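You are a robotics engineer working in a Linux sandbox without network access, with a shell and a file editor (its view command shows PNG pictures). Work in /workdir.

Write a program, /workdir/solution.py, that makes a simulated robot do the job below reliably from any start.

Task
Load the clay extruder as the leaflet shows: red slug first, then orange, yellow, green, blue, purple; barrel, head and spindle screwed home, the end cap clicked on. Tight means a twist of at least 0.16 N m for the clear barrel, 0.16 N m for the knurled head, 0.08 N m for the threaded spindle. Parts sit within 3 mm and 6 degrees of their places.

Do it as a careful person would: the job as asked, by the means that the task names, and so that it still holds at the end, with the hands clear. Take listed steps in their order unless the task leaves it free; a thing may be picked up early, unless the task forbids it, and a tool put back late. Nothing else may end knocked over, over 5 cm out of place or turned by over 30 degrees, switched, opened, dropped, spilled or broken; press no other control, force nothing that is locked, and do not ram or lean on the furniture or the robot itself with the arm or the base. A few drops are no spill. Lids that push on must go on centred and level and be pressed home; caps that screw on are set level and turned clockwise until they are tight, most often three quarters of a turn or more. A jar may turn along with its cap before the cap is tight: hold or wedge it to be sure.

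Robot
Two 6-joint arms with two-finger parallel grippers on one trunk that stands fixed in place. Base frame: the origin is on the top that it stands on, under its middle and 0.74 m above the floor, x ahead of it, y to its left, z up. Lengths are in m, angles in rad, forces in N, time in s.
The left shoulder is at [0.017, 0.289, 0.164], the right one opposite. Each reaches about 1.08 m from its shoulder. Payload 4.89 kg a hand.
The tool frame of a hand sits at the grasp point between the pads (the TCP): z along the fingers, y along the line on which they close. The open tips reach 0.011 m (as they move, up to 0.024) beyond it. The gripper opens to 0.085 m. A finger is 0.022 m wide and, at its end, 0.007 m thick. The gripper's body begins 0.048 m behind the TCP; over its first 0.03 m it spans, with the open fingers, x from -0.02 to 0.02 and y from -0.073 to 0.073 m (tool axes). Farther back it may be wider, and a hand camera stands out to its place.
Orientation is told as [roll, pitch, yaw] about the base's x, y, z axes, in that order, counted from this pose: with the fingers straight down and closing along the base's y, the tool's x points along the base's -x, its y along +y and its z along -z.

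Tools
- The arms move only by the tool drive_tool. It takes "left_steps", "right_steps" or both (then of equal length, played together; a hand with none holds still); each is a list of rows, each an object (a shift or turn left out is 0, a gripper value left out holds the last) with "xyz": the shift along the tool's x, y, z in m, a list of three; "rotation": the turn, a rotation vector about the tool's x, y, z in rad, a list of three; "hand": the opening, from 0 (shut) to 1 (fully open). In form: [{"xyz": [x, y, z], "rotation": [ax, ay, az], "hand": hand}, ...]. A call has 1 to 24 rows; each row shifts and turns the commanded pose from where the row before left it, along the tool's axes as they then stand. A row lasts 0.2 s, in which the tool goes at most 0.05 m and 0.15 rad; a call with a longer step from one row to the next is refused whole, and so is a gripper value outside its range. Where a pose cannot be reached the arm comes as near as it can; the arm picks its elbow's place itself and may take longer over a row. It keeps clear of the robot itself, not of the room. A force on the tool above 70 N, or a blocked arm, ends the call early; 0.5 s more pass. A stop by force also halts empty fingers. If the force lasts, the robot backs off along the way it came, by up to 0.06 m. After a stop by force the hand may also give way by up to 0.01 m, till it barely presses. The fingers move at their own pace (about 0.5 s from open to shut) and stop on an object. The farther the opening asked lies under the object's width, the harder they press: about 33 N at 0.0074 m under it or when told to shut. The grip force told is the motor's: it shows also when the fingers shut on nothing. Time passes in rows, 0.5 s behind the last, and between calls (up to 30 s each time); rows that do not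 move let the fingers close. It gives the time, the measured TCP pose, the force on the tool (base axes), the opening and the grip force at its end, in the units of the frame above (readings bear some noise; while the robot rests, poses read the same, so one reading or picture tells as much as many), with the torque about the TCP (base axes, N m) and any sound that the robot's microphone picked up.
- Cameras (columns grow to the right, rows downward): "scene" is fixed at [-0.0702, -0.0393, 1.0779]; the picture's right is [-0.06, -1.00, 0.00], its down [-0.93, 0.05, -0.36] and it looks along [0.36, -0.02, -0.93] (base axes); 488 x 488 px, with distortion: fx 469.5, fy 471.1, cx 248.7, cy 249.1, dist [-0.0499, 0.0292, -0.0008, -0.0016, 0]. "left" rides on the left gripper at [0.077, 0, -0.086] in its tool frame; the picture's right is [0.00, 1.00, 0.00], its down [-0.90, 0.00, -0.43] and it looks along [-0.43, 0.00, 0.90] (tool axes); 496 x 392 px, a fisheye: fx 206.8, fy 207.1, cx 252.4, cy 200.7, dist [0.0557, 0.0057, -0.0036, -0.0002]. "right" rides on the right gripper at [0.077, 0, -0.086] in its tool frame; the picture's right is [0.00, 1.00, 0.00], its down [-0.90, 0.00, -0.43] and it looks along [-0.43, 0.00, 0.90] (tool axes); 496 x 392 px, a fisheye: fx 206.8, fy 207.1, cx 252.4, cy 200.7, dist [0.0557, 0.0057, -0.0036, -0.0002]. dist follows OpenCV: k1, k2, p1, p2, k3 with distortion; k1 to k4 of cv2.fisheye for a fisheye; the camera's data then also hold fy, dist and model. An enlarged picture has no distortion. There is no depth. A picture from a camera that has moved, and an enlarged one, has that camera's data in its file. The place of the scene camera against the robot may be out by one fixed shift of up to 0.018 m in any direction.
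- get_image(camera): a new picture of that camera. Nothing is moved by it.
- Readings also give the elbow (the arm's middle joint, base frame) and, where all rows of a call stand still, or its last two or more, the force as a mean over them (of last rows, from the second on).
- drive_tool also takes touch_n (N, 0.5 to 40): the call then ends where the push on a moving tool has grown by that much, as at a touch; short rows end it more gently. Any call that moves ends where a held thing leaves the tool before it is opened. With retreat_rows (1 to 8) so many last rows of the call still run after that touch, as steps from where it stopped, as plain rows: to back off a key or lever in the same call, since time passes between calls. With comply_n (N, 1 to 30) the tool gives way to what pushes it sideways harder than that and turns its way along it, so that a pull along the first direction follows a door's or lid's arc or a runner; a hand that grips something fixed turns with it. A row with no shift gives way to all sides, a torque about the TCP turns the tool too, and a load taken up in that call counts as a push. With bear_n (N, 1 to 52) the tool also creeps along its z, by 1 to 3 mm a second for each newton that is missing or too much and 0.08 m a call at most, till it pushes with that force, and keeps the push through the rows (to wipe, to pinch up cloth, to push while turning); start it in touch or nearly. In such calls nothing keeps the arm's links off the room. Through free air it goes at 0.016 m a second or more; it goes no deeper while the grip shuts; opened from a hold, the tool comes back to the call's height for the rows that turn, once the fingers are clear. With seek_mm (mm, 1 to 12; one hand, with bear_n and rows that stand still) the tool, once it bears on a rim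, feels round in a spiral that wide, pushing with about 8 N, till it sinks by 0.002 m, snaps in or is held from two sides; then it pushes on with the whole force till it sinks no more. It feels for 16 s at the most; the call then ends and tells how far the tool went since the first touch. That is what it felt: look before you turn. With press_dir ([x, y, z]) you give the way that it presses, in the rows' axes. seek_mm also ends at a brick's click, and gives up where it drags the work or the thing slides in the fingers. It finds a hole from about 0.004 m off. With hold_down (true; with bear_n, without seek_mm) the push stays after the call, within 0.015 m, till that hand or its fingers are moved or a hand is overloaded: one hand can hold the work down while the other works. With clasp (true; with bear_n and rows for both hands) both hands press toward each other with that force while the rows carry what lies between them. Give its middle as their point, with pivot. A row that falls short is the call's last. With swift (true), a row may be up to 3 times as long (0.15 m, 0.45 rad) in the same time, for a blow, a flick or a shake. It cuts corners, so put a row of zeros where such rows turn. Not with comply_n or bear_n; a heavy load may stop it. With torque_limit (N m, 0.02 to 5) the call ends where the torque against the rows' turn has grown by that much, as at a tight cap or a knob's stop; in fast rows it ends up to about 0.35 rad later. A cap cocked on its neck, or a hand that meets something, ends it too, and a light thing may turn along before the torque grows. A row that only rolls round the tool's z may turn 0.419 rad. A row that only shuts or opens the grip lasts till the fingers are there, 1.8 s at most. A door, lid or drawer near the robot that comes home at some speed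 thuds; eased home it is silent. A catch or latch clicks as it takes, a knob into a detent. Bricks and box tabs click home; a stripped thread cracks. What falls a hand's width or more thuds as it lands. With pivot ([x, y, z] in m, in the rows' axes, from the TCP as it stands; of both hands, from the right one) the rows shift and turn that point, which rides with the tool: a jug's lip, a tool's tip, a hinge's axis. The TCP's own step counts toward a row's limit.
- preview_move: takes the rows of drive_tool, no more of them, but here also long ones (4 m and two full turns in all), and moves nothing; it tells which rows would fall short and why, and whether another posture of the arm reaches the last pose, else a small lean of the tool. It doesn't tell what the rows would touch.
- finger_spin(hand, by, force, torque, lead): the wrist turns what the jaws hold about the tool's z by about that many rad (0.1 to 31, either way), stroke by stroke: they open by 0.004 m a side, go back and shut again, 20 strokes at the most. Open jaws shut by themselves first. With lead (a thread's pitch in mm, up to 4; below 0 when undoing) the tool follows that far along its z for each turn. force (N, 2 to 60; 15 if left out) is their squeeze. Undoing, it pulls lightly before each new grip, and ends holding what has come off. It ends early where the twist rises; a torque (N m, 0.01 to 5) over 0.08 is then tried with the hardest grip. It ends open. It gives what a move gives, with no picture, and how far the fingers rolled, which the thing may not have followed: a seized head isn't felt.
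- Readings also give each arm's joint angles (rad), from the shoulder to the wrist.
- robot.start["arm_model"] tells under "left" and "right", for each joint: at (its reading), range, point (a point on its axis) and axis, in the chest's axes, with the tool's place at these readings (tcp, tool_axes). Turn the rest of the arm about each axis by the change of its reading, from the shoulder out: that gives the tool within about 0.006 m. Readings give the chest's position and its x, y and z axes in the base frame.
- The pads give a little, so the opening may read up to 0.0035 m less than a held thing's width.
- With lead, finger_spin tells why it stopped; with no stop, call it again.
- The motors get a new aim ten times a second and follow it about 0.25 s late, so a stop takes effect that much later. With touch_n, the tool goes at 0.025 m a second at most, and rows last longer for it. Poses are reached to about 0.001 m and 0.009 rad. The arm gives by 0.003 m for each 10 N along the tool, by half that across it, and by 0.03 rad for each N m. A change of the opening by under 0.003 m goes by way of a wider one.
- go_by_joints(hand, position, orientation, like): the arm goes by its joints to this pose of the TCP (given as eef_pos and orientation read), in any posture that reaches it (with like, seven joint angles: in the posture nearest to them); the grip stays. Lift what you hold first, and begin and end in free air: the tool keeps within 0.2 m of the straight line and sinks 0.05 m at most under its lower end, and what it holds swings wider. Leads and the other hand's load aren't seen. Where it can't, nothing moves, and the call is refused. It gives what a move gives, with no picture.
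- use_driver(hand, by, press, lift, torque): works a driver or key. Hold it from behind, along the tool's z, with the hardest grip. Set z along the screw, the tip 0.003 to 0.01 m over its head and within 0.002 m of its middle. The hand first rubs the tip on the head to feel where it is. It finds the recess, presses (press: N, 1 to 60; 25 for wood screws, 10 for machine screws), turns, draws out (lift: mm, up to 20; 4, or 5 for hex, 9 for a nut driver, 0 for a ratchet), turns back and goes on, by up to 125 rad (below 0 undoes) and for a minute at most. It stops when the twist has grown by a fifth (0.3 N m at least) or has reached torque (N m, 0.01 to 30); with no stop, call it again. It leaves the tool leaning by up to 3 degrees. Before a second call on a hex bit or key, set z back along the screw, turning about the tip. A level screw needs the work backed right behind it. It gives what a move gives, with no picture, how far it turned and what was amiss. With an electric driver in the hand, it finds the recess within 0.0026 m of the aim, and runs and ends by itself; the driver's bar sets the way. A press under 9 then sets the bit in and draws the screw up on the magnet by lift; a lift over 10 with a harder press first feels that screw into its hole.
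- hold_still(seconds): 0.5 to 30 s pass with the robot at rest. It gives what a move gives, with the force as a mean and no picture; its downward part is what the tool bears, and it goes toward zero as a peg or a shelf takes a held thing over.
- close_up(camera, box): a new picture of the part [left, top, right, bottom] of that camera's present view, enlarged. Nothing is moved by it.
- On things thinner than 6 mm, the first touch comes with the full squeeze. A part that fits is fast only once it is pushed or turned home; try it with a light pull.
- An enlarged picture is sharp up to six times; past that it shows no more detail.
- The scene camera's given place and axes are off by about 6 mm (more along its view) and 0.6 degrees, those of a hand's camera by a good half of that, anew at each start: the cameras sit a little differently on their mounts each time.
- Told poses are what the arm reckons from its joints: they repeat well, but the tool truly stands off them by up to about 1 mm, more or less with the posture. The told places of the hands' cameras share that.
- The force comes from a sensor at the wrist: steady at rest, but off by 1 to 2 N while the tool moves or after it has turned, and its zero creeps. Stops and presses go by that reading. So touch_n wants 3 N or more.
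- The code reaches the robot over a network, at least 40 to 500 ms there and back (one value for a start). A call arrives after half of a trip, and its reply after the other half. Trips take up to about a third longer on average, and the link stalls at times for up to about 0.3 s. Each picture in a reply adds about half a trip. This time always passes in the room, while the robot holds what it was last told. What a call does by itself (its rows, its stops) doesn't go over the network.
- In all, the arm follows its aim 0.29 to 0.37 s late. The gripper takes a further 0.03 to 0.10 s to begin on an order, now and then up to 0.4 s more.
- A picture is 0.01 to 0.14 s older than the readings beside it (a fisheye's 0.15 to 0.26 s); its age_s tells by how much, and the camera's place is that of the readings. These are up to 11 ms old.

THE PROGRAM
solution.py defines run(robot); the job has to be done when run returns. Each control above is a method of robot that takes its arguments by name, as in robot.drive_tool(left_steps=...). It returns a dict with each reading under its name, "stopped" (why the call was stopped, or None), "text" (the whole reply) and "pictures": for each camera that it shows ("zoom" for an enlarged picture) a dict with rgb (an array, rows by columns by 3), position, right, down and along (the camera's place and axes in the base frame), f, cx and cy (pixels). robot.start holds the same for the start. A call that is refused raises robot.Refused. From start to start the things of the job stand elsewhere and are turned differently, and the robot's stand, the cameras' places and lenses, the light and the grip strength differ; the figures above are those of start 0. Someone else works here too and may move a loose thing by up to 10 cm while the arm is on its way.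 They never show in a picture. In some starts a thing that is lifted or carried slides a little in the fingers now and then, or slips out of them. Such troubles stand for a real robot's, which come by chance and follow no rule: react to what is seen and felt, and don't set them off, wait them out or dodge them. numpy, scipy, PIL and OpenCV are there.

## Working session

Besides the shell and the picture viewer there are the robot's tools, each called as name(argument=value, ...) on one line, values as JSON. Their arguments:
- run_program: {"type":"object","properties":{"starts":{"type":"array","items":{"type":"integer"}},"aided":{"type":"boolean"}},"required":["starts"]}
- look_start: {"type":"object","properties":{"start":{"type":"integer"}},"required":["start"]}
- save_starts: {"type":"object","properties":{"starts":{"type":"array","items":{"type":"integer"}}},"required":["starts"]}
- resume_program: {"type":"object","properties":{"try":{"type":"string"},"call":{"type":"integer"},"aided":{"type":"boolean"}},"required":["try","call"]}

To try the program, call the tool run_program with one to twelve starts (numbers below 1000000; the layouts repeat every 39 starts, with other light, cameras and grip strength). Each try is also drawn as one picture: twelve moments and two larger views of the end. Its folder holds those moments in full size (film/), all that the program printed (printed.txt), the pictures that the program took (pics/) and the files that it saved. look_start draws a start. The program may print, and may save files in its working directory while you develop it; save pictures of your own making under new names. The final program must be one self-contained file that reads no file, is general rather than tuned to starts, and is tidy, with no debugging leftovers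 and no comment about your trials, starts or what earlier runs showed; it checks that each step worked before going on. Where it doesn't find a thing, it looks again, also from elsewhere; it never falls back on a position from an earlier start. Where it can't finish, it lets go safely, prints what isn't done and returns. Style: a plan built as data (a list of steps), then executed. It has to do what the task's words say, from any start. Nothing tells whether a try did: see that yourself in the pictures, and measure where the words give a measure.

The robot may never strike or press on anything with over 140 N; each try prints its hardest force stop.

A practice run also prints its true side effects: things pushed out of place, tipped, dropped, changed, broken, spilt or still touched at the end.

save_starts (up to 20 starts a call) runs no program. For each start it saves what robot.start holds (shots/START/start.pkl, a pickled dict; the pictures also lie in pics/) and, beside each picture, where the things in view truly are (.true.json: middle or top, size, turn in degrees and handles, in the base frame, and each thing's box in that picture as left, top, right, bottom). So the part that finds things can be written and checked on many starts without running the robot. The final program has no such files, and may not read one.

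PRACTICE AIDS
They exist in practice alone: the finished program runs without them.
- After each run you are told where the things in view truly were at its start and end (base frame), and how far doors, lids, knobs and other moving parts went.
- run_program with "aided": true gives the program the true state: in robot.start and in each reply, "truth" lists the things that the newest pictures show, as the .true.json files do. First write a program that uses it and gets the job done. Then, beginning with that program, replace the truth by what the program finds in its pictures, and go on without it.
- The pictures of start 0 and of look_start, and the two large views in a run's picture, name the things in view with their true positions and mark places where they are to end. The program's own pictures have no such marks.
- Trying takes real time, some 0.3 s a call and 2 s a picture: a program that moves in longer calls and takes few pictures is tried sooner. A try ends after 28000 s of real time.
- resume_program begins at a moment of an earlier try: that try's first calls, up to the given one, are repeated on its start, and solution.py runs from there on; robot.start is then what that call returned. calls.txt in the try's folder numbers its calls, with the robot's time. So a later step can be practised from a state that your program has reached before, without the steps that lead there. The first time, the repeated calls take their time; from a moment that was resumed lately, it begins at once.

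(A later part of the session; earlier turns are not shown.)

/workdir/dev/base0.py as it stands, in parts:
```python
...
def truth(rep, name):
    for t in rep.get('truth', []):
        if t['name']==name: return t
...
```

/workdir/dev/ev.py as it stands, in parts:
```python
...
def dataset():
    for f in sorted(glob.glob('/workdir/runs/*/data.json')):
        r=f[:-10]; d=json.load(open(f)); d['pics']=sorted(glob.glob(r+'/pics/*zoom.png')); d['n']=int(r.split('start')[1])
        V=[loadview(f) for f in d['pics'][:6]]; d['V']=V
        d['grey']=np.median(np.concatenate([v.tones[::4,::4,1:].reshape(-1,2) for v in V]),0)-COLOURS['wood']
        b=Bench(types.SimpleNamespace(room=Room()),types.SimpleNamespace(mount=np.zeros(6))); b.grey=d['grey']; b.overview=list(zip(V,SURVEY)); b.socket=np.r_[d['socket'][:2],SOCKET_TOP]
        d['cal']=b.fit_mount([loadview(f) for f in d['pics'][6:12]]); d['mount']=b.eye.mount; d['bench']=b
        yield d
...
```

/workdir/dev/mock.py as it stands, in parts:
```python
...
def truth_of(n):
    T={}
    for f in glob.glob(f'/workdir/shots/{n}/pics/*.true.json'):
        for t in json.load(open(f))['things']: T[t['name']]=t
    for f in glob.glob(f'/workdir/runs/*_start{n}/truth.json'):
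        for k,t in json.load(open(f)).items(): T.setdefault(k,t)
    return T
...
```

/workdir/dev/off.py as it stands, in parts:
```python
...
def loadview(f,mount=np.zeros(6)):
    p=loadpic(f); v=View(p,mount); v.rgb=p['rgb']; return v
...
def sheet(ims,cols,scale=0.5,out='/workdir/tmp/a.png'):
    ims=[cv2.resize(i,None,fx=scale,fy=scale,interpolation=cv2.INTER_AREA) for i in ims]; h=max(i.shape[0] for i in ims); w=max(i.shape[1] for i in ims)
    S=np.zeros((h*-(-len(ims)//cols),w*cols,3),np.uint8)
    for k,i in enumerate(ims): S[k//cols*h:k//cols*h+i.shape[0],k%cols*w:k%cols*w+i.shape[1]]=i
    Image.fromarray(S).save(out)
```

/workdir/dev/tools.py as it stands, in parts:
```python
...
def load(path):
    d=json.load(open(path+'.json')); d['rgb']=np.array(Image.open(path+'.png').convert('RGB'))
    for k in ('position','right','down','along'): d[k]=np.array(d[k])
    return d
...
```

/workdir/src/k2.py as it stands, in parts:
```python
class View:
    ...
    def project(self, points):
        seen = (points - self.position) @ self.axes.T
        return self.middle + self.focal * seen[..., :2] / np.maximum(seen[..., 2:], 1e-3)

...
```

```bash
cd /workdir && cat src/k3.py src/k4.py
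```

```text
def likeness(view, colour, grey):
    """How well each pixel has this colour, from 0 to 1. `grey` is the camera's tint on colourless things."""
    tint, wanted = view.tones[..., 1:] - grey, np.array(COLOURS[colour])
    strength = np.clip(tint @ wanted / (wanted @ wanted + 1e-6), 0.75, 1.7)
    off = np.linalg.norm(tint - strength[..., None] * wanted, axis=-1) / (0.1 + 0.08 * np.linalg.norm(wanted))
    return np.float32(1 / (1 + off ** 4))

def across(axis):
    first = unit(np.cross(axis, [1.0, 0.0, 0.0] if abs(axis[0]) < 0.8 else [0.0, 1.0, 0.0]))
    return np.array([first, np.cross(axis, first)])

def rim(pose, radius, height, count):
    angles = np.linspace(0, 2 * np.pi, count, endpoint=False)
    outward = np.stack([np.cos(angles), np.sin(angles)], 1) @ across(pose.axis)
    return pose.face + height * pose.axis + radius * outward, outward

def outline(part, pose, camera, whole=True):
    """The part's edges that show from the camera: points, tangents and kinds (FACE, BORE, SIDE).

    Of a bevelled part only the silhouette counts; unless `whole`, only the top face does.
    """
    found = []
    for radius, low, high in part.body if whole else part.body[:1]:
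        for height, way in ((high - part.bevel, 1), (low + part.bevel, -1))[:1 + whole]:
            points, outward = rim(pose, radius, height, 48)
            sight = unit(camera - points)
            end, side = way * (sight @ pose.axis) > 0, (sight * outward).sum(1) > 0
            shows = end ^ side if part.bevel and whole else end | side
            kind = FACE if part.bevel or (radius == part.radius and way * unit(camera - pose.face) @ pose.axis > 0.3) \
                else SIDE
            found.append((points[shows], np.cross(pose.axis, outward[shows]), kind))
        sight = camera - pose.face - (low + high) / 2 * pose.axis
        aside = np.linalg.norm(np.cross(pose.axis, sight))
        count = int(7 * min((high - low) / radius, 4) * aside / np.linalg.norm(sight))
        for way in (1, -1) if whole and count else ():
            heights = np.linspace(low, high, count + 2)[1:-1, None]
            points = pose.face + heights * pose.axis + way * radius * np.cross(pose.axis, sight) / aside
            found.append((points, np.tile(pose.axis, (count, 1)), FACE if part.bevel else SIDE))
    if part.bore and unit(camera - pose.face) @ pose.axis > 0.3:
        points, outward = rim(pose, part.bore, 0.0, 36)
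        found.append((points, np.cross(pose.axis, outward), BORE))
    points, tangents, kinds = zip(*found)
    return np.vstack(points), np.vstack(tangents), np.repeat(kinds, [len(each) for each in points])

def edge_field(tones, step):
    """Per pixel, the direction of the edge there as a doubled angle, about 1 long on a clear edge."""
    tones = np.nan_to_num(cv2.GaussianBlur(tones, (0, 0), 0.8), nan=np.inf, posinf=np.inf)
    with np.errstate(invalid='ignore'):
        down, right = np.gradient(tones, axis=(0, 1))
        xx, yy, xy = (right * right).sum(2), (down * down).sum(2), (right * down).sum(2)
        field = np.dstack([xx - yy, 2 * xy]) / (xx + yy + step ** 2)[..., None]
    return np.nan_to_num(field, posinf=0, neginf=0).astype(np.float32)

def search(view, part, near, reach, axes, grey, whole=True):
    """Slides the part's outline over the view, level with `near`, for each axis. Gives (score, pose) for each."""
    step = 0.0007 if part.height < 0.05 or not whole else 0.001
    half = int((reach + 0.008 + (0.7 * part.extent if whole and part.height > 0.05 else 1.3 * part.radius)) / step)
    rows, columns = np.mgrid[-half:half + 1, -half:half + 1]
    level = near + step * np.dstack([columns, rows, 0 * rows])
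    field = edge_field(view.sample(view.tones, level) * part.contrast, 0.035)
    paint = np.nan_to_num(view.sample(likeness(view, part.colour, grey), level))
    camera = view.position if whole else near + 0.4 * UP

    def flatten(points):
        sight = points - camera
        return (camera + sight * (near[2] - camera[2]) / sight[:, 2:] - near)[:, :2] / step

    found = []
    for axis in axes:
        pose = part.resting(near, axis)
        points, tangents, kinds = outline(part, pose, camera, whole)
        pixels = flatten(points)
        along = unit(flatten(points + 1e-4 * tangents) - pixels)
        size = int(np.abs(pixels).max()) + 7
        pixels = np.round(pixels + size).astype(int)
        normal = np.stack([along[:, 1] ** 2 - along[:, 0] ** 2, -2 * along[:, 0] * along[:, 1]], 1)
        weight = np.where(kinds == SIDE, 0.6, 1.0)[:, None]
        edges = np.zeros((2 * size + 1, 2 * size + 1, 2), np.float32)
        np.add.at(edges, (pixels[:, 1], pixels[:, 0]), normal * weight / weight.sum())
        patch = np.zeros(edges.shape[:2], np.uint8)
        own = kinds == FACE if part.metal and (kinds == FACE).any() else kinds != BORE
        cv2.fillConvexPoly(patch, cv2.convexHull(pixels[own]), 1)
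        border = cv2.dilate(patch, np.ones((11, 11))) - cv2.dilate(patch, np.ones((3, 3)))
        if (kinds == BORE).any():
            cv2.fillConvexPoly(patch, cv2.convexHull(pixels[kinds == BORE]), 0)
        inside, outside, *lines = (cv2.filter2D(image, -1, np.float32(kernel), borderType=cv2.BORDER_CONSTANT)
                                   for image, kernel in ((paint, patch / patch.sum()), (paint, border / border.sum()),
                                                         (field[..., 0], edges[..., 0]), (field[..., 1], edges[..., 1])))
        score = part.score(lines[0] + lines[1], inside, outside, axis)
        score[np.maximum(np.abs(rows), np.abs(columns)) * step > reach] = 0
        for _ in range(1 if whole else 3):
            row, column = np.unravel_index(score.argmax(), score.shape)
            found.append((float(score[row, column]), Pose(pose.face + level[row, column] - near, axis)))
            cv2.circle(score, (int(column), int(row)), int(part.radius / step), 0, -1)
    return found

def meeting_point(views, points):
    """Where the lines of sight to these points, one for each view, come nearest to one another."""
    sights = unit(np.array([point - view.position for view, point in zip(views, points)]))
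    flat = np.eye(3) - sights[:, :, None] * sights[:, None]
    return np.linalg.solve(flat.sum(0) + 1e-4 * np.eye(3), np.einsum('nij,nj->i', flat, points) + 1e-4 * points[0])

def measure(part, views, near, grey, reach=0.02):
    """The part's pose from close views, with how well it fits them (0 to 1). It may stand, lean or lie."""
    best = (0.0, None)
    for axes in ([UP], part.leanings):
        whole = part.height < 0.05 or len(axes) > 1
        found = [search(view, part, near, reach, axes, grey, whole)[:len(axes)] for view in views]
        scores = np.mean([[score for score, _ in each] for each in found], 0)
        for i in np.argsort(-scores)[:4]:
            pose = Pose(meeting_point(views, np.array([each[i][1].face for each in found])), axes[i])
            pose, fits = refine(part, pose, views, [0.003, 0.003, 0.004, 0.15], whole)
            best = max(best, (float(np.sqrt(max(scores[i], 0) * np.nanmean(fits[:, :2 + (len(axes) > 1)]))), pose),
                       key=lambda each: each[0])
        if best[0] > 0.8 and best[1].tilt < LEVEL:
            break
    return best

def find_edges(view, points, tangents, band, contrast):
    """For each point of an outline: the strongest edge within `band` of it, its normal and how clear it is."""
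    pixels = view.project(points)
    along = unit(view.project(points + 1e-4 * tangents) - pixels)
    normals = along[:, ::-1] * [1, -1]
    scale = view.focal / np.linalg.norm(points.mean(0) - view.position)
    offsets = np.linspace(-1, 1, 41) * (band + 0.0002) * scale
    strips = [pixels[:, None] + offsets[:, None] * normals[:, None] + aside * 0.0003 * scale * along[:, None]
              for aside in (-1, 0, 1)]
    strip = np.mean([cv2.remap(view.tones, np.float32(each), None, cv2.INTER_LINEAR, borderValue=(np.nan,) * 4)
                     for each in strips], 0) * contrast
    lag = int(np.clip(round(0.0002 * scale / (offsets[1] - offsets[0])), 1, 8))
    change = np.nan_to_num(np.linalg.norm(strip[:, 2 * lag:] - strip[:, :-2 * lag], axis=2))
    offsets, each = offsets[lag:-lag], np.arange(len(points))
    best = np.clip((change * (1 - 0.4 * (offsets / offsets[-1]) ** 2)).argmax(1), 1, len(offsets) - 2)
    before, peak, after = (change[each, best + i] for i in (-1, 0, 1))
    finer = np.clip(0.5 * (after - before) / np.maximum(2 * peak - before - after, 1e-6), -1, 1)
    clear = peak ** 2 / (peak ** 2 + 0.08 ** 2) * (peak > 1.3 * np.median(change, axis=1))
    return pixels + (offsets[best] + finer * (offsets[1] - offsets[0]))[:, None] * normals, normals / scale, clear

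def refine(part, pose, views, slack, whole=True, bands=(0.002, 0.001, 0.0007)):
    """Fits the part's outline to the views' edges. `slack` is how far the pose may be off in x, y, z and tilt.

    Gives the pose and, per view, the share of its face, bore and side edges that were found where they belong.
    """
    first, sideways = pose, across(pose.axis)
    spread = np.r_[slack, slack[-1], 0.0002, np.full(2 * len(views), 0.0003 * (len(views) > 1))]
    guess = np.zeros(len(spread))

    def gaps(x, matches):
        x = x * spread
        swing = turn(x[3:5] @ sideways)
        for view, astray, (points, outward, _, edges, normals, _) in zip(views, x[6:].reshape(-1, 2), matches):
            moved = (points + x[5] * outward) @ swing.T + first.face + x[:3] + astray @ view.axes[:2]
            yield ((view.project(moved) - edges) * normals).sum(1)

    def misfit(x, matches):
        off = np.concatenate(list(gaps(x, matches))) / 0.00015
        weight = np.concatenate([match[5] * np.where(match[2] == SIDE, 0.3, 1.0) for match in matches])
        return np.r_[np.sign(off) * np.sqrt(0.2 * weight * np.log1p(off ** 2)), x]

    for band in bands:
        matches, swing = [], turn(guess[3:5] * spread[3:5] @ sideways)
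        for view, astray in zip(views, (guess * spread)[6:].reshape(-1, 2)):
            points, tangents, kinds = outline(part, pose, view.position, whole)
            outward = np.cross(tangents, pose.axis) * (kinds == FACE)[:, None]
            matches.append(((points - pose.face) @ swing, outward @ swing, kinds,
                            *find_edges(view, points + astray @ view.axes[:2], tangents, band, part.contrast)))
        guess = least_squares(misfit, guess, args=(matches,), method='lm').x
        pose = Pose(first.face + guess[:3] * spread[:3], turn(guess[3:5] * spread[3:5] @ sideways) @ first.axis)
    fits = [(np.abs(gap) < 0.0004) * match[5] for gap, match in zip(gaps(guess, matches), matches)]
    return pose, np.array([[fit[match[2] == kind].mean() if kind in match[2] else np.nan for kind in (FACE, BORE, SIDE)]
                           for fit, match in zip(fits, matches)])

def find_shape(layer, step, inside, outside, yaws):
    """The best place and yaw in a map for a shape: 1 within the `inside` boxes and 0 within the `outside` ones."""
    size = int(max(np.abs(box).max() for box in inside + outside) * 1.2 / step) + 4
    offsets = step * np.moveaxis(np.mgrid[-size:size + 1, -size:size + 1], 0, -1)
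    best = (-np.inf,)
    for yaw in yaws:
        local = offsets @ turn(UP * yaw)[:2, :2]
        masks = [np.any([((local >= box[0::2]) & (local <= box[1::2])).all(-1) for box in boxes], 0)
                 for boxes in (inside, outside)]
        score = cv2.filter2D(layer, -1, np.float32(masks[0] / masks[0].sum() - masks[1] / masks[1].sum()))
        cell = np.unravel_index(score.argmax(), score.shape)
        best = max(best, (float(score[cell]), cell, yaw))
    return best

SURVEY = np.array([[0.42, -0.42, 0], [0.24, -0.44, 0], [0.12, -0.18, 0], [0.41, -0.09, 0], [0.41, 0.22, 0],
                   [0.13, 0.16, 0]])
SOCKET_TOP = 0.0607

class Bench:
    """What is known of the table: the fixtures, the loose parts and where the camera sits."""

    def __init__(self, arm, eye):
        self.arm, self.eye, self.solids = arm, eye, arm.room.solids
        self.poses, self.overview, self.grey, self.socket = {}, [], None, None

    def note(self, part, pose):
        self.poses[part] = pose
        self.solids[part.name] = lambda points: part.distance(pose, points) - 0.001

    def forget(self, part):
        self.poses.pop(part, None)
        self.solids.pop(part.name, None)

    def survey(self, slant=0.0, yaw=0.0):
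        self.overview = []
        for spot in SURVEY:
            self.eye.aim(spot, 0.42, slant, yaw)
            self.overview.append((self.eye.shoot(spot, 0.2), spot))
        tints = np.concatenate([view.tones[::4, ::4, 1:].reshape(-1, 2) for view, _ in self.overview])
        self.grey = np.median(tints, 0) - COLOURS['wood']

    def find_fixtures(self):
        """Finds the extruder's stand, the tile and the leaflet in the overview."""
        step = 0.002
        level = np.dstack(np.meshgrid(np.arange(0.0, 0.7, step), np.arange(-0.6, 0.4, step), 0.004, indexing='ij'))
        other, light = [], []
        for view, _ in self.overview:
            wood = likeness(view, 'wood', self.grey)
            other.append(view.sample(1 - wood, level))
            light.append(view.sample(np.float32(view.tones[..., 0] > np.median(view.tones[wood > 0.5, 0])), level))
        other = np.nan_to_num(np.fmin.reduce(other))
        dark = 1 - np.nan_to_num(np.fmax.reduce(light))

        def rectangle(layer, back, front, side, yaws):
            around = [(back - 0.015, back, -side, side), (front, front + 0.015, -side, side),
                      (back, front, -side - 0.015, -side), (back, front, side, side + 0.015)]
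            return find_shape(layer, step, [(back, front, -side, side)], around, yaws)

        few = np.radians(np.arange(-20, 21, 2))
        stand = rectangle(other * dark * (level[..., 0] > 0.11), -0.039, 0.056, 0.06, few)
        tile = rectangle(other * (1 - dark), -0.0575, 0.0575, 0.085, np.radians(np.arange(-90, 90, 3)))
        leaflet = find_shape(other, step, [(0.0, 0.04, -0.21, 0.21)],
                             [(-0.025, 0.0, -0.25, 0.25), (0.0, 0.03, -0.26, -0.22), (0.0, 0.03, 0.22, 0.26)], few)
        if min(stand[0], leaflet[0]) < 0.35:
            raise Trouble('the stand or the leaflet was not found')
        self.socket, self.stand_yaw = level[stand[1]] * [1, 1, 0] + SOCKET_TOP * UP, stand[2]
        edge, back = level[leaflet[1]], turn(UP * leaflet[2])[:, 0]
        self.solids['leaflet'] = lambda points: np.maximum(
            box_distance(points, edge + 0.1 * back, [0.105, 0.22, 0.27], leaflet[2]),
            (points - edge) @ (0.45 * UP - 0.893 * back) - 0.01)
        self.solids['wall'] = lambda points: edge[0] + 0.19 - points[..., 0]
        if tile[0] > 0.35:
            self.solids['tile'] = lambda points: box_distance(points, level[tile[1]] * [1, 1, 0],
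                                                              [0.0575, 0.085, 0.0055], tile[2])
        self.solids['plate'] = lambda points: box_distance(self.on_stand(points), [0.0085, 0, 0], [0.0475, 0.06, 0.0075])
        self.solids['stand'] = lambda points: np.minimum(
            box_distance(self.on_stand(points), [0.0105, 0, 0], [0.037, 0.023, 0.051]),
            post_distance(points, self.socket, 0.015, SOCKET_TOP))
        return [(round(s, 2), level[c].round(3).tolist(), round(np.degrees(y))) for s, c, y in (stand, tile, leaflet)]

    def on_stand(self, points):
        return (points - self.socket * [1, 1, 0]) @ turn(UP * self.stand_yaw)

    def calibrate(self):
        """Looks at the socket from several sides, which tells both where it is and how the camera sits."""
        views = []
        for distance, slant, yaw in ((0.28, 0.0, 0.0), (0.15, 0.4, 0.0), (0.15, 0.0, 1.6), (0.28, 0.4, 1.6),
                                     (0.15, 0.4, -1.6), (0.15, 0.0, -1.6)):
            self.eye.aim(self.socket, distance, slant, yaw, ignore=('stand',))
            views.append(self.eye.shoot(self.socket, 0.035))
        return self.fit_mount(views)

    def fit_mount(self, taken):
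        views, pixels = [], []
        for view in taken:
            _, pose = search(view, SOCKET, self.socket, 0.015, [UP], self.grey, whole=False)[0]
            pose, fit = refine(SOCKET, pose, [view], [0.002, 0.002, 0.004, 0.001], whole=False)
            if fit[0, FACE] > 0.4:
                views.append(view)
                pixels.append(view.project(pose.face))
        if len(views) < 4:
            raise Trouble('the socket was not found')
        spread = np.repeat([0.003, 0.006, 0.01], [3, 3, 2])

        def misfit(x):
            socket, off = self.socket + np.r_[x[6:] * spread[6:], 0], []
            for view, pixel in zip(views, pixels):
                view.correct(x[:6] * spread[:6])
                off.append((view.project(socket) - pixel) / view.focal * np.linalg.norm(socket - view.position))
            return np.r_[np.ravel(off) / 0.00025, x]

        result = least_squares(misfit, np.zeros(8), loss='soft_l1', f_scale=2)
        self.eye.mount = result.x[:6] * spread[:6]
        self.socket = self.socket + np.r_[result.x[6:] * spread[6:], 0]
        for view, _ in self.overview:
            view.correct(self.eye.mount)
        return len(views), (result.fun[:-8] * 0.25).round(1).tolist()
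```

```bash
cd /workdir && cat dev/mock.py dev/off.py dev/ev.py dev/spy.py dev/s2.py dev/mech.py; cat last.sh mont.py; ls runs | tail -30; nproc; free -g
```

```text
import pickle, json, glob, numpy as np
from scipy.spatial.transform import Rotation as Rot_
np.set_printoptions(precision=3,suppress=True,linewidth=200)
def truth_of(n):
    T={}
    for f in glob.glob(f'/workdir/shots/{n}/pics/*.true.json'):
        for t in json.load(open(f))['things']: T[t['name']]=t
    for f in glob.glob(f'/workdir/runs/*_start{n}/truth.json'):
        for k,t in json.load(open(f)).items(): T.setdefault(k,t)
    return T
class Mock:
    class Refused(Exception): pass
    def __init__(s,n):
        s.start=pickle.load(open(f'/workdir/shots/{n}/start.pkl','rb')); s.start['truth']=list(truth_of(n).values()); s.t=0
        F=np.diag([-1.,1,-1]); s.F=F
        s.p={h:np.array(s.start[h+'_eef_pos']) for h in ('left','right')}; s.R={h:Rot_.from_euler('xyz',s.start[h+'_orientation']).as_matrix()@F for h in ('left','right')}; s.o={h:0.085 for h in s.p}
    def rep(s):
        d=dict(stopped=None,text='',t=round(s.t,1),pictures={})
        for h in s.p: d.update({h+'_eef_pos':s.p[h].tolist(),h+'_orientation':Rot_.from_matrix(s.R[h]@s.F).as_euler('xyz').tolist(),h+'_opening':s.o[h],h+'_wrist_force':[0,0,0]})
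        return d
    def drive_tool(s,**k):
        for h in s.p:
            rows=k.get(h+'_steps',[]); assert len(rows)<=24
            for r in rows:
                x=np.array(r.get('xyz',[0,0,0])); w=np.array(r.get('rotation',[0,0,0])); assert np.linalg.norm(x)<=0.05 and np.linalg.norm(w)<=0.15,(x,w)
                s.p[h]=s.p[h]+s.R[h]@x; s.R[h]=s.R[h]@Rot_.from_rotvec(w).as_matrix(); s.t+=0.2
                if 'hand' in r: s.o[h]=r['hand']*0.085
        s.t+=0.8
        return s.rep()
    def hold_still(s,seconds): s.t+=seconds; return s.rep()
    def cam(s,h):
        a=0.4443; A=np.array([[0,1,0],[-np.cos(a),0,-np.sin(a)],[-np.sin(a),0,np.cos(a)]])@s.R[h].T
        return dict(s.start['pictures'][h],position=s.p[h]+s.R[h]@[0.077,0,-0.086],right=A[0],down=A[1],along=A[2])
    def get_image(s,camera): return dict(pictures={camera:s.cam(camera)})
    def close_up(s,camera,box):
        assert box[0]>=0 and box[1]>=0 and box[2]<=496 and box[3]<=392,box
        return dict(pictures={'zoom':dict(s.cam(camera),rgb=np.zeros((496,496,3),np.uint8))})
for _f in ('k0','kp','k1','k2','k3','k4'): exec(open(f'/workdir/src/{_f}.py').read())
exec(open('/workdir/dev/mock.py').read())
from PIL import Image
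import time, warnings; warnings.simplefilter('ignore')
def loadpic(f):
    d=json.load(open(f[:-4]+'.json')); d['rgb']=np.array(Image.open(f).convert('RGB')); return d
def loadview(f,mount=np.zeros(6)):
    p=loadpic(f); v=View(p,mount); v.rgb=p['rgb']; return v
TN={'die':'brass die','barrel':'clear barrel','piston':'white piston','head':'knurled head','spindle':'threaded spindle','end cap':'teal end cap'}
def tname(p): return TN.get(p.name,p.name.replace(' slug',' clay slug'))
def draw(v,part,pose,im=None,col=(255,0,0)):
    im=v.rgb.copy() if im is None else im
    for u in v.project(outline(part,pose,v.position)[0]): cv2.circle(im,(int(round(u[0])),int(round(u[1]))),1,col,-1)
    return im
def sheet(ims,cols,scale=0.5,out='/workdir/tmp/a.png'):
    ims=[cv2.resize(i,None,fx=scale,fy=scale,interpolation=cv2.INTER_AREA) for i in ims]; h=max(i.shape[0] for i in ims); w=max(i.shape[1] for i in ims)
    S=np.zeros((h*-(-len(ims)//cols),w*cols,3),np.uint8)
    for k,i in enumerate(ims): S[k//cols*h:k//cols*h+i.shape[0],k%cols*w:k%cols*w+i.shape[1]]=i
    Image.fromarray(S).save(out)
exec(open('/workdir/dev/off.py').read())
import sys, types
def dataset():
    for f in sorted(glob.glob('/workdir/runs/*/data.json')):
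        r=f[:-10]; d=json.load(open(f)); d['pics']=sorted(glob.glob(r+'/pics/*zoom.png')); d['n']=int(r.split('start')[1])
        V=[loadview(f) for f in d['pics'][:6]]; d['V']=V
        d['grey']=np.median(np.concatenate([v.tones[::4,::4,1:].reshape(-1,2) for v in V]),0)-COLOURS['wood']
        b=Bench(types.SimpleNamespace(room=Room()),types.SimpleNamespace(mount=np.zeros(6))); b.grey=d['grey']; b.overview=list(zip(V,SURVEY)); b.socket=np.r_[d['socket'][:2],SOCKET_TOP]
        d['cal']=b.fit_mount([loadview(f) for f in d['pics'][6:12]]); d['mount']=b.eye.mount; d['bench']=b
        yield d
BY={p.name:p for p in PARTS}
def triangulate(V,Q):
    A=np.zeros((3,3)); b=np.zeros(3)
    for v,q in zip(V,Q):
        u=unit(q-v.position); M=np.eye(3)-np.outer(u,u); A+=M; b+=M@v.position
    return np.linalg.solve(A,b)
import json, time
class Spy:
    def __init__(self,robot):
        self.r=robot; self.start=robot.start; self.Refused=robot.Refused; self.truth={t['name']:t for t in robot.start.get('truth',[])}; self.last=[]; self.shots=[]
    def __getattr__(self,n):
        f=getattr(self.r,n)
        def g(**k):
            rep=f(**k)
            if rep.get('pictures') and 'truth' in rep:
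                self.last=rep['truth']
                for t in rep['truth']: self.truth[t['name']]=t
            return rep
        return g
TN={'die':'brass die','barrel':'clear barrel','piston':'white piston','head':'knurled head','spindle':'threaded spindle','end cap':'teal end cap'}
def tname(p): return TN.get(p.name,p.name.replace(' slug',' clay slug'))
def run(robot):
    robot=Spy(robot); room=Room(); arm=Arm(robot,'right',room)
    park(robot,arm)
    room.solids['unseen']=lambda P:np.minimum.reduce([np.maximum(P[...,2]-0.13,-post_distance(P,arm.chain.base,0.27,1.0)), box_distance(P,[0.6,0,0],[0.22,1,0.27]), 0.63-P[...,0]])
    eye=Eye(arm); b=Bench(arm,eye); b.survey(); log=[b.find_fixtures()]
    room.solids['unseen']=lambda P:np.maximum(P[...,2]-0.125,-post_distance(P,arm.chain.base,0.27,1.0))
    log.append(b.calibrate()); del room.solids['unseen']
    T=dict(robot.truth); out=dict(truth=T,mount=eye.mount.tolist(),socket=b.socket.tolist(),log=log,looks=[])
    for p in PARTS:
        if tname(p) not in T: continue
        t=T[tname(p)]; P=np.r_[t['centre'][:2],t['foot_top_z'][1]]
        room.solids[p.name]=(lambda P,r:lambda X:post_distance(X,P,r,P[2]))(P,0.07 if t['tilt']>30 and p is BARREL else p.radius+0.004)
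    k=12
    for p in PARTS:
        if tname(p) not in T: print('no truth',p.name); continue
        t=robot.truth[tname(p)]; P=np.r_[t['centre'][:2],t['foot_top_z'][1]-(0.021 if p is SPINDLE else 0)]
        try:
            eye.aim(P,0.23 if P[2]<0.05 else 0.17,0.0,ignore=(p.name,)); span=0.045 if p.height<0.05 or t['tilt']<30 else 0.09
            v=eye.shoot(P,span); k+=1; t1=robot.truth[tname(p)]
            eye.aim(P,0.17,0.4,ignore=(p.name,),shun=[v]); eye.shoot(P,span-0.005); k+=1
            out['looks'].append([p.name,k-2,P.tolist(),t1,robot.truth[tname(p)]])
        except Trouble as e: print(p.name,e)
    json.dump(out,open('data.json','w')); json.dump(T,open('truth.json','w'))
np.set_printoptions(precision=4, suppress=True, linewidth=200)
def brief(rep):
    skip=('t:','left_','right_','chest','right joints','left joints','stops so')
    return ' | '.join(l for l in rep['text'].split('\n') if not l.startswith(skip)).replace('the commanded pose now lies on the row\'s line, as far along as the tool got','').replace('the force on the tool changed by as much as was asked','TOUCH').replace('(right hand)','')
def st(a,tag):
    r=a.reading; print(f"{tag:7s}", a.pose[0], r['right_orientation'], 'F', r['right_wrist_force'],'Tz',r['right_torque'][2], 'op', a.opening, brief(r))
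def zoom(a,X,rad):
    p,R=a.pose; C=p+R@CAMERA_IN_TOOL; s=0.4443
    v=np.array([[0,1,0],[-np.cos(s),0,-np.sin(s)],[-np.sin(s),0,np.cos(s)]])@R.T@(np.array(X)-C)
    r=np.hypot(v[0],v[1]); th=np.arctan2(r,v[2]); td=th*(1+0.0557*th**2); uv=np.array([252.4,200.7])+207*td*v[:2]/r; w=207*rad/np.linalg.norm(v)
    return a.robot.close_up(camera='right',box=[max(0,int(uv[0]-w)),max(0,int(uv[1]-w)),min(496,int(uv[0]+w)),min(392,int(uv[1]+w))])
def true(rep,*names):
    for t in rep['truth']:
        if any(n in t['name'] for n in names): print('   TRUE',t['name'],t['centre'],t['yaw'],t['tilt'],t['foot_top_z'])
S=np.array([0.2107,-0.0507,0]); Z=lambda z:S+UP*z
T0={'die':(0.221,0.259),'ring':(0.362,0.103),'red':(0.316,-0.115),'orange':(0.211,0.064),'green':(0.106,-0.088),'blue':(0.326,-0.054),'purple':(0.327,0.038),'yellow':(0.07,-0.263),'piston':(0.308,0.2),'wheel':(0.324,-0.379),'barrel':(0.135,0.132),'head':(0.319,0.334),'spindle':(0.298,-0.217),'cap':(0.148,-0.066)}
def setup(robot,park=True):
    room=Room(); a=Arm(robot,'right',room); l=Arm(robot,'left',room)
    if park:
        for x in (a,l): x.shift(np.r_[x.aim[0][:2],0.42],stride=0.04)
        q=l.joints; q1=np.array([q[0],-0.55,1.85,1.3,np.pi/2,0]); l.follow(np.linspace(q,q1,30))
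        q2=q1.copy(); q2[0]=-2.7; l.follow(np.linspace(q1,q2,60)); q3=np.array([-2.7,-0.05,1.5,1.45,np.pi/2,0]); print(l.follow(np.linspace(q2,q3,20)), l.pose[0])
    room.solids['leaflet']=lambda P:box_distance(P,[0.55,-0.1,0],[0.11,0.22,0.27])
    room.solids['base']=lambda P:post_distance(P,S,0.035,0.062)
    room.solids['spindle']=lambda P:post_distance(P,np.array(T0['spindle']),0.012,0.11)
    room.solids['barrel']=lambda P:post_distance(P,np.array(T0['barrel']),0.02,0.112)
    return room,a
def pick(a,n,top,depth,dia,yaw=0,hang=0.01):
    a.room.solids.pop(n,None); a.load=np.zeros((0,4))
    z=top-depth+tip_reach(dia); p=np.r_[T0[n],z]
    a.travel(p+UP*0.06,tool_axes(yaw)); a.grip(dia+0.016); a.shift(p+UP*0.015); a.settle(); a.shift(p,stride=0.005); a.grip(0); st(a,'got '+n)
    a.load=np.array([[0,0,0.024+hang-dia/2,dia/2]]); a.shift(p+UP*0.06,stride=0.015); zoom(a,a.pose[0]-UP*0.02,0.035)
def lower(a,z0,z1,yaw=0,touch=6):
    a.travel(Z(z0),tool_axes(yaw),ignore=('base','stack')) if 0 else (a.travel(Z(z0+0.03),tool_axes(yaw)),a.shift(Z(z0)))
    a.settle(); st(a,'over'); a.shift(Z(z1),stride=0.002,touch_n=touch); st(a,'touch')
def leave(a,w,z,*names):
    a.grip(w); a.load=np.zeros((0,4)); a.shift(Z(z+0.07)); true(zoom(a,Z(z),0.03),*names)
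def resumed(robot):
    if 'arm_model' not in robot.start:
        print('no arm model'); import pickle; robot.start['arm_model']=pickle.load(open('/workdir/shots/0/start.pkl','rb'))['arm_model']
    room,a=setup(robot,False); return room,a
def spin(a,**kw):
    a.call('finger_spin',hand='right',**kw); a.aim=a.pose; st(a,'spin'); print('     t',a.reading['t'],a.reading['right_joint angles'][6])
#!/bin/bash
# usage: last.sh [cols scale] ; prints last run and montages its zooms
R=$(ls -d /workdir/runs/* | tail -1); echo $R
[ -n "$Q" ] || cut -c1-330 $R/printed.txt; tail -1 $R/calls.txt
python3 /workdir/mont.py /workdir/tmp/a.png ${1:-6} ${2:-0.55} $(ls $R/pics/*zoom.png)
import sys
from PIL import Image
def mont(files, out, cols=3, scale=1.0):
    ims=[Image.open(f).convert('RGB') for f in files]
    w=int(max(i.width for i in ims)*scale); h=int(max(i.height for i in ims)*scale)
    rows=(len(ims)+cols-1)//cols
    M=Image.new('RGB',(w*cols,h*rows))
    for k,i in enumerate(ims):
        M.paste(i.resize((int(i.width*scale),int(i.height*scale)),Image.LANCZOS),((k%cols)*w,(k//cols)*h))
    M.save(out)
if __name__=='__main__':
    mont(sys.argv[4:], sys.argv[1], int(sys.argv[2]), float(sys.argv[3]))
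001_start0
003_start0
005_start0
006_start0
007_start0
008_start0
009_start0
010_start0
011_start0
012_start0
013_start0
014_start0
015_start0
016_start0
017_start0
018_start0
019_start1
019_start8
020_start1
021_start1
022_start11
022_start8
023_start1
023_start12
023_start15
023_start19
023_start21
023_start22
023_start3
023_start7
2
               total        used        free      shared  buff/cache   available
Mem:               3           0           3           0           0           3
Swap:              0           0           0
```

View /workdir/start0/pics/000_scene.png

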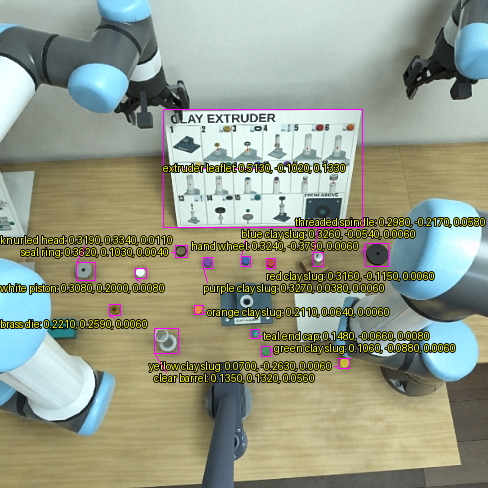

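```bash
cd /workdir && cat dev/e11.py dev/e12.py dev/e13.py dev/e9.py dev/e10.py; ls tmp | head -50; ls shots | head -40
```

```text
def run(robot):
    room,a=resumed(robot); room.solids.pop('barrel'); room.solids.pop('spindle')
    room.solids['stack']=lambda P:post_distance(P,S,0.02,0.267)
    t=zoom(a,np.r_[T0['wheel'],0.01],0.04)
    T0['wheel']=(0.3242,-0.379)
    pick(a,'wheel',0.012,0.008,0.0545,hang=0.03)
    lower(a,0.29,0.255); true(zoom(a,Z(0.255),0.045),'wheel')
    a.grip(0.07); a.load=np.zeros((0,4)); a.shift(Z(0.32)); true(zoom(a,Z(0.255),0.04),'wheel')
    room.solids['stack']=lambda P:post_distance(P,S,0.028,0.267)
    room.solids.pop('base')
    pick(a,'cap',0.015,0.010,0.018,yaw=0.0,hang=0.01)
    lower(a,0.295,0.265,touch=5); true(zoom(a,Z(0.262),0.03),'cap')
    for n in (10,20,30):
        a.shift(a.aim[0]-UP*0.012,stride=0.002,touch_n=n); st(a,'press'); print(a.reading.keys() if n==10 else ''); true(zoom(a,Z(0.262),0.03),'cap')
        if 'click' in a.reading['text']: break
    a.grip(0.035); a.load=np.zeros((0,4)); a.shift(Z(0.33)); true(zoom(a,Z(0.262),0.04),'wheel','cap')
def run(robot):
    room,a=resumed(robot); room.solids.pop('barrel'); room.solids.pop('spindle')
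    room.solids['stack']=lambda P:post_distance(P,S,0.028,0.267)
    room.solids.pop('base')
    c=np.r_[T0['cap'],0.009]; best=[]
    for yaw in np.arange(-3,3,0.2):
        for lean in (0.25,0.35):
            R=tool_axes(yaw,lean); p=c-R@np.array([-0.004,0,0.019])
            q=a.line((p-0.06*R[:,2],R),(p,R)); best.append((np.nan_to_num(a.clearance(q,hand_spheres(0.032),ignore=('table',)),nan=-1).min(),yaw,lean))
    best.sort(); print(best[-3:]); _,yaw,lean=best[-1]
    R=tool_axes(yaw,lean); p=c-R@np.array([-0.004,0,0.019])
    a.grip(0.032); a.travel(p-0.06*R[:,2],R); a.shift(p-0.02*R[:,2]); a.settle(); a.shift(p,stride=0.005); a.grip(0); st(a,'got'); a.shift(p+UP*0.05)
    T0['cap']=(0.33,-0.05); c2=np.r_[T0['cap'],0.009]; R2=tool_axes(1.57,lean); p2=c2-R2@np.array([-0.004,0,0.019])
    a.travel(p2+UP*0.03,R2); a.settle(); a.shift(p2-UP*0.003,stride=0.002,touch_n=4); st(a,'set'); a.grip(0.032); a.shift(p2+UP*0.05); true(zoom(a,c2,0.03),'cap')
    pick(a,'cap',0.015,0.010,0.018,yaw=1.57,hang=0.01)
    lower(a,0.295,0.265,touch=5); true(zoom(a,Z(0.262),0.03),'cap')
    for n in (10,20,30):
        a.shift(a.aim[0]-UP*0.012,stride=0.002,touch_n=n); st(a,'press'); print(a.reading.keys() if n==10 else ''); true(zoom(a,Z(0.262),0.03),'cap')
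        if 'click' in a.reading['text']: break
    a.grip(0.035); a.load=np.zeros((0,4)); a.shift(Z(0.33)); true(zoom(a,Z(0.262),0.04),'wheel','cap')
def run(robot):
    room,a=resumed(robot); room.solids.pop('barrel'); room.solids.pop('spindle')
    room.solids['stack']=lambda P:post_distance(P,S,0.028,0.267)
    room.solids.pop('base'); room.solids['leaflet']=lambda P:box_distance(P,[0.62,-0.1,0],[0.11,0.22,0.27])
    T0['cap']=(0.340,-0.045)
    a.shift(a.aim[0]+UP*0.05)
    pick(a,'cap',0.015,0.010,0.018,yaw=1.57,hang=0.01)
    lower(a,0.295,0.265,touch=5); true(zoom(a,Z(0.262),0.03),'cap')
    for n in (10,20,30):
        a.shift(a.aim[0]-UP*0.008,stride=0.002,touch_n=n); st(a,'press'); true(zoom(a,Z(0.262),0.03),'cap')
        if 'click' in a.reading['text']: print(a.reading['text']); break
    a.grip(0.035); a.load=np.zeros((0,4)); a.shift(Z(0.33)); true(zoom(a,Z(0.262),0.04),'wheel','cap')
def run(robot):
    room,a=resumed(robot); room.solids.pop('barrel')
    room.solids['stack']=lambda P:post_distance(P,S,0.02,0.167)
    for n in ('blue','purple'):
        pick(a,n,0.012,0.006,0.021,yaw=-1.0); lower(a,0.2,0.18); leave(a,0.03,0.16,n)
    pick(a,'piston',0.016,0.006,0.0215); lower(a,0.204,0.18); leave(a,0.03,0.16,'piston')
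    pick(a,'head',0.022,0.017,0.038); lower(a,0.2,0.17); true(zoom(a,Z(0.17),0.04),'head')
    for k in range(3):
        spin(a,by=25,force=20,torque=0.25,lead=2)
        if 'twist' in a.reading['text']: break
    a.shift(Z(0.24),tool_axes(0)); a.settle(); true(zoom(a,Z(0.175),0.03),'head','barrel')
    room.solids['stack']=lambda P:post_distance(P,S,0.02,0.177)
    a.grip(0.04); a.travel(np.r_[T0['spindle'],0.16],tool_axes(0)); zoom(a,np.r_[T0['spindle'],0.07],0.04)
    pick(a,'spindle',0.109,0.032,0.022,hang=0.06); zoom(a,a.pose[0]-0.06*UP,0.05)
    a.travel(Z(0.285),tool_axes(0)); a.settle(); true(zoom(a,Z(0.19),0.03),'spindle')
    a.shift(Z(0.24),stride=0.002,touch_n=6); st(a,'touch'); true(zoom(a,Z(0.18),0.03),'spindle')
def run(robot):
    room,a=resumed(robot); room.solids.pop('barrel'); room.solids.pop('spindle')
    for k in range(4):
        spin(a,by=25,force=20,torque=0.14,lead=2)
        if 'twist' in a.reading['text']: break
    a.grip(0.04); a.shift(Z(0.31)); a.shift(Z(0.32),tool_axes(0)); a.settle(); true(zoom(a,Z(0.24),0.04),'head','barrel','spindle','piston')
    room.solids['stack']=lambda P:post_distance(P,S,0.02,0.27)
    a.grip(0.075); a.travel(np.r_[T0['wheel'],0.09],tool_axes(0)); true(zoom(a,np.r_[T0['wheel'],0.01],0.04),'wheel')
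    a.travel(np.r_[T0['cap'],0.36],tool_axes(0))
    true(robot.get_image(camera='scene'),'spindle','head')
a.png
b.png
c.py
cal0r.npy
ev.py
truth.json
0
1
10
11
12
13
14
15
16
17
18
19
2
20
21
22
23
24
25
26
3
4
5
6
7
8
9
```

```bash
cd /workdir && cat tmp/c.py; ls runs/001_start0/pics runs/003_start0/pics | head -40; python3 - <<'E'
import json
t=json.load(open('/workdir/runs/023_start1/truth.json'))
for k,v in t.items(): print(k, {a:b for a,b in v.items() if a not in('name','box')})
E
```

```text
exec(open('dev/ev.py').read())
ims=[]
for d in dataset():
    for name,k,P,t1,t2 in d['looks']:
        if name not in ('yellow slug','piston','orange slug','barrel'): continue
        p=BY[name]; P=np.array(P); V=[loadview(d['pics'][k+j],d['mount']) for j in (0,1)]
        if name=='barrel' and t1['tilt']<5: continue
        q,pose=measure(p,V,np.r_[P[:2]+0.003,p.height],d['grey'])
        if (t1['tilt']<5 and (pose.tilt>0.12 or q<0.8)) or name=='barrel':
            print(d['n'],name,round(q,2),np.degrees(pose.tilt).round(),[ (unit(P-v.position)).round(2) for v in V]); ims+=[draw(v,p,pose) for v in V]
sheet(ims,4,0.85)
runs/001_start0/pics:
000_left.json
000_left.png
000_right.json
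000_right.png
000_scene.json
000_scene.png
001_zoom.json
001_zoom.png
002_zoom.json
002_zoom.png
003_zoom.json
003_zoom.png
004_zoom.json
004_zoom.png
005_zoom.json
005_zoom.png
006_zoom.json
006_zoom.png
007_zoom.json
007_zoom.png
008_zoom.json
008_zoom.png
009_zoom.json
009_zoom.png
010_zoom.json
010_zoom.png
011_zoom.json
011_zoom.png
012_zoom.json
012_zoom.png

runs/003_start0/pics:
000_left.json
000_left.png
000_right.json
000_right.png
000_scene.json
000_scene.png
004_right.json
brass die {'centre': [0.364, 0.114, 0.006], 'size': [0.022, 0.022, 0.011], 'yaw': 26.0, 'tilt': 0, 'foot_top_z': [0.0, 0.011]}
seal ring {'centre': [0.377, -0.01, 0.004], 'size': [0.029, 0.028, 0.008], 'yaw': 129.0, 'tilt': 0, 'foot_top_z': [0.0, 0.008]}
red clay slug {'centre': [0.152, -0.298, 0.009], 'size': [0.021, 0.021, 0.012], 'yaw': 87.0, 'tilt': 23, 'foot_top_z': [-0.001, 0.019]}
orange clay slug {'centre': [0.253, -0.436, 0.006], 'size': [0.021, 0.021, 0.012], 'yaw': 64.0, 'tilt': 0, 'foot_top_z': [0.0, 0.012]}
yellow clay slug {'centre': [0.125, -0.152, 0.006], 'size': [0.021, 0.021, 0.012], 'yaw': 129.0, 'tilt': 0, 'foot_top_z': [0.0, 0.012]}
green clay slug {'centre': [0.518, -0.289, 0.006], 'size': [0.021, 0.021, 0.012], 'yaw': 54.0, 'tilt': 0, 'foot_top_z': [0.0, 0.012]}
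blue clay slug {'centre': [0.145, -0.089, 0.006], 'size': [0.021, 0.021, 0.012], 'yaw': -102.0, 'tilt': 0, 'foot_top_z': [0.0, 0.012]}
purple clay slug {'centre': [0.396, -0.076, 0.006], 'size': [0.021, 0.021, 0.012], 'yaw': 83.0, 'tilt': 0, 'foot_top_z': [0.0, 0.012]}
white piston {'centre': [0.377, 0.228, 0.008], 'size': [0.022, 0.022, 0.016], 'yaw': 106.0, 'tilt': 0, 'foot_top_z': [0.0, 0.016]}
hand wheel {'centre': [0.422, -0.172, 0.006], 'size': [0.054, 0.051, 0.012], 'yaw': -80.0, 'tilt': 0, 'foot_top_z': [0.0, 0.012]}
clear barrel {'centre': [0.034, -0.129, 0.056], 'size': [0.039, 0.037, 0.111], 'yaw': -43.0, 'tilt': 0, 'foot_top_z': [0.0, 0.111]}
knurled head {'centre': [0.202, 0.084, 0.011], 'size': [0.039, 0.037, 0.022], 'yaw': 71.0, 'tilt': 0, 'foot_top_z': [0.0, 0.022]}
threaded spindle {'centre': [0.331, -0.24, 0.058], 'size': [0.022, 0.022, 0.103], 'yaw': -105.0, 'tilt': 0, 'foot_top_z': [0.006, 0.109]}
teal end cap {'centre': [0.081, 0.098, 0.008], 'size': [0.018, 0.018, 0.015], 'yaw': -154.0, 'tilt': 0, 'foot_top_z': [0.0, 0.015]}
extruder leaflet {'centre': [0.572, -0.043, 0.133], 'size': [0.42, 0.193, 0.265], 'yaw': -91.0, 'tilt': 0, 'foot_top_z': [0.0, 0.265]}
drilled pine block {'centre': [0.331, -0.24, 0.018], 'size': [0.05, 0.05, 0.036], 'yaw': -105.0, 'tilt': 0, 'foot_top_z': [0.0, 0.036]}
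white glazed tile {'centre': [0.219, -0.271, 0.003], 'size': [0.17, 0.115, 0.006], 'yaw': -94.0, 'tilt': 0, 'foot_top_z': [0.0, 0.006]}
gear cover {'centre': [0.23, 0.38, 0.013], 'size': [0.068, 0.042, 0.026], 'yaw': -90.0, 'tilt': 0, 'foot_top_z': [0.0, 0.026]}
thumb nut {'centre': [0.265, 0.457, 0.009], 'size': [0.025, 0.024, 0.017], 'yaw': 90.0, 'tilt': 0, 'foot_top_z': [0.0, 0.017]}
```

```bash
cd /workdir && python3 mont.py tmp/a.png 4 0.7 runs/001_start0/pics/00[1-8]_zoom.png
```

```text
(no output)
```

View /workdir/tmp/a.png

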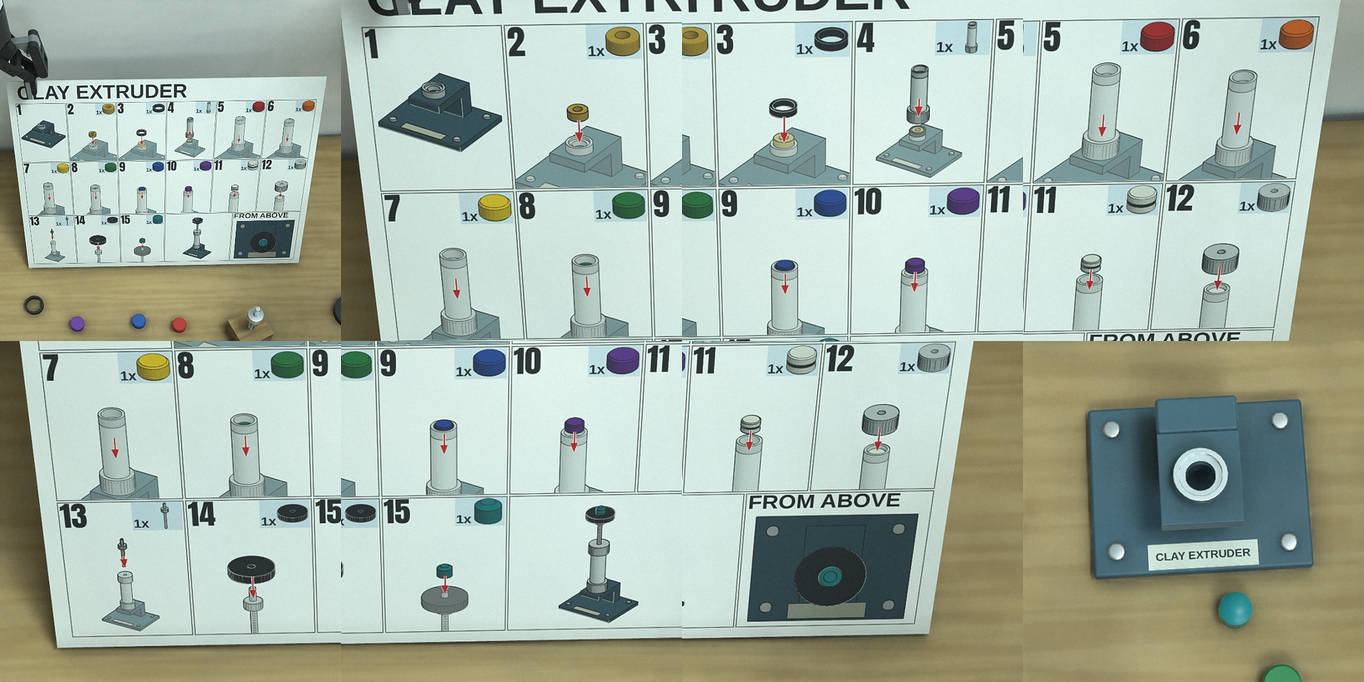

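```bash
cd /workdir && cat > tmp/c.py <<'E'
exec(open('dev/ev.py').read())
ims=[]
for d in dataset():
    for name,k,P,t1,t2 in d['looks']:
        if (name=='piston' and d['n'] in (1,3,7,8)) or (name=='barrel' and d['n'] in (8,3)):
            for j in (0,1): 
                v=loadview(d['pics'][k+j],d['mount']); 
                im=v.rgb
                if name=='piston':
                    c=v.project(np.array(P)).astype(int); im=cv2.resize(im[max(c[1]-110,0):c[1]+110,max(c[0]-110,0):c[0]+110],(496,496),interpolation=cv2.INTER_CUBIC)
                ims.append(im)
sheet(ims,4,0.75)
E
python3 tmp/c.py; python3 - <<'E'
exec(open('/workdir/dev/mock.py').read())
for n in range(27):
    T=truth_of(n)
    print(n,len(T),[(k,t['tilt'],t['foot_top_z']) for k,t in T.items() if t['tilt']>2 or (t['foot_top_z'][0]>0.002 and 'spindle' not in k)])
E
```

```text
0 15 []
1 19 [('red clay slug', 23, [-0.001, 0.019])]
2 16 [('purple clay slug', 0, [0.006, 0.018])]
3 19 [('yellow clay slug', 0, [0.008, 0.02])]
4 16 [('red clay slug', 0, [0.006, 0.018])]
5 16 []
6 16 [('green clay slug', 0, [0.008, 0.02])]
7 19 [('orange clay slug', 34, [-0.002, 0.022]), ('purple clay slug', 0, [0.008, 0.02])]
8 19 [('yellow clay slug', 0, [0.006, 0.018]), ('blue clay slug', 0, [0.006, 0.018]), ('clear barrel', 93, [-0.013, 0.046])]
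9 16 [('orange clay slug', 40, [-0.002, 0.023]), ('green clay slug', 30, [-0.003, 0.023])]
10 16 []
11 19 [('red clay slug', 90, [-0.004, 0.026])]
12 19 [('blue clay slug', 32, [-0.002, 0.022])]
13 16 []
14 16 []
15 19 [('green clay slug', 35, [-0.003, 0.024])]
16 15 [('purple clay slug', 25, [-0.001, 0.02])]
17 16 [('yellow clay slug', 0, [0.006, 0.018])]
18 16 []
19 20 [('blue clay slug', 40, [-0.004, 0.025]), ('side plate', 0, [0.012, 0.018])]
20 16 [('red clay slug', 34, [-0.003, 0.023])]
21 19 [('red clay slug', 37, [-0.003, 0.024])]
22 21 [('orange clay slug', 0, [0.008, 0.02]), ('green clay slug', 0, [0.006, 0.018]), ('side plate', 0, [0.012, 0.018])]
23 16 [('blue clay slug', 0, [0.006, 0.018])]
24 16 [('blue clay slug', 0, [0.006, 0.018])]
25 16 [('purple clay slug', 0, [0.006, 0.018])]
26 16 []
```

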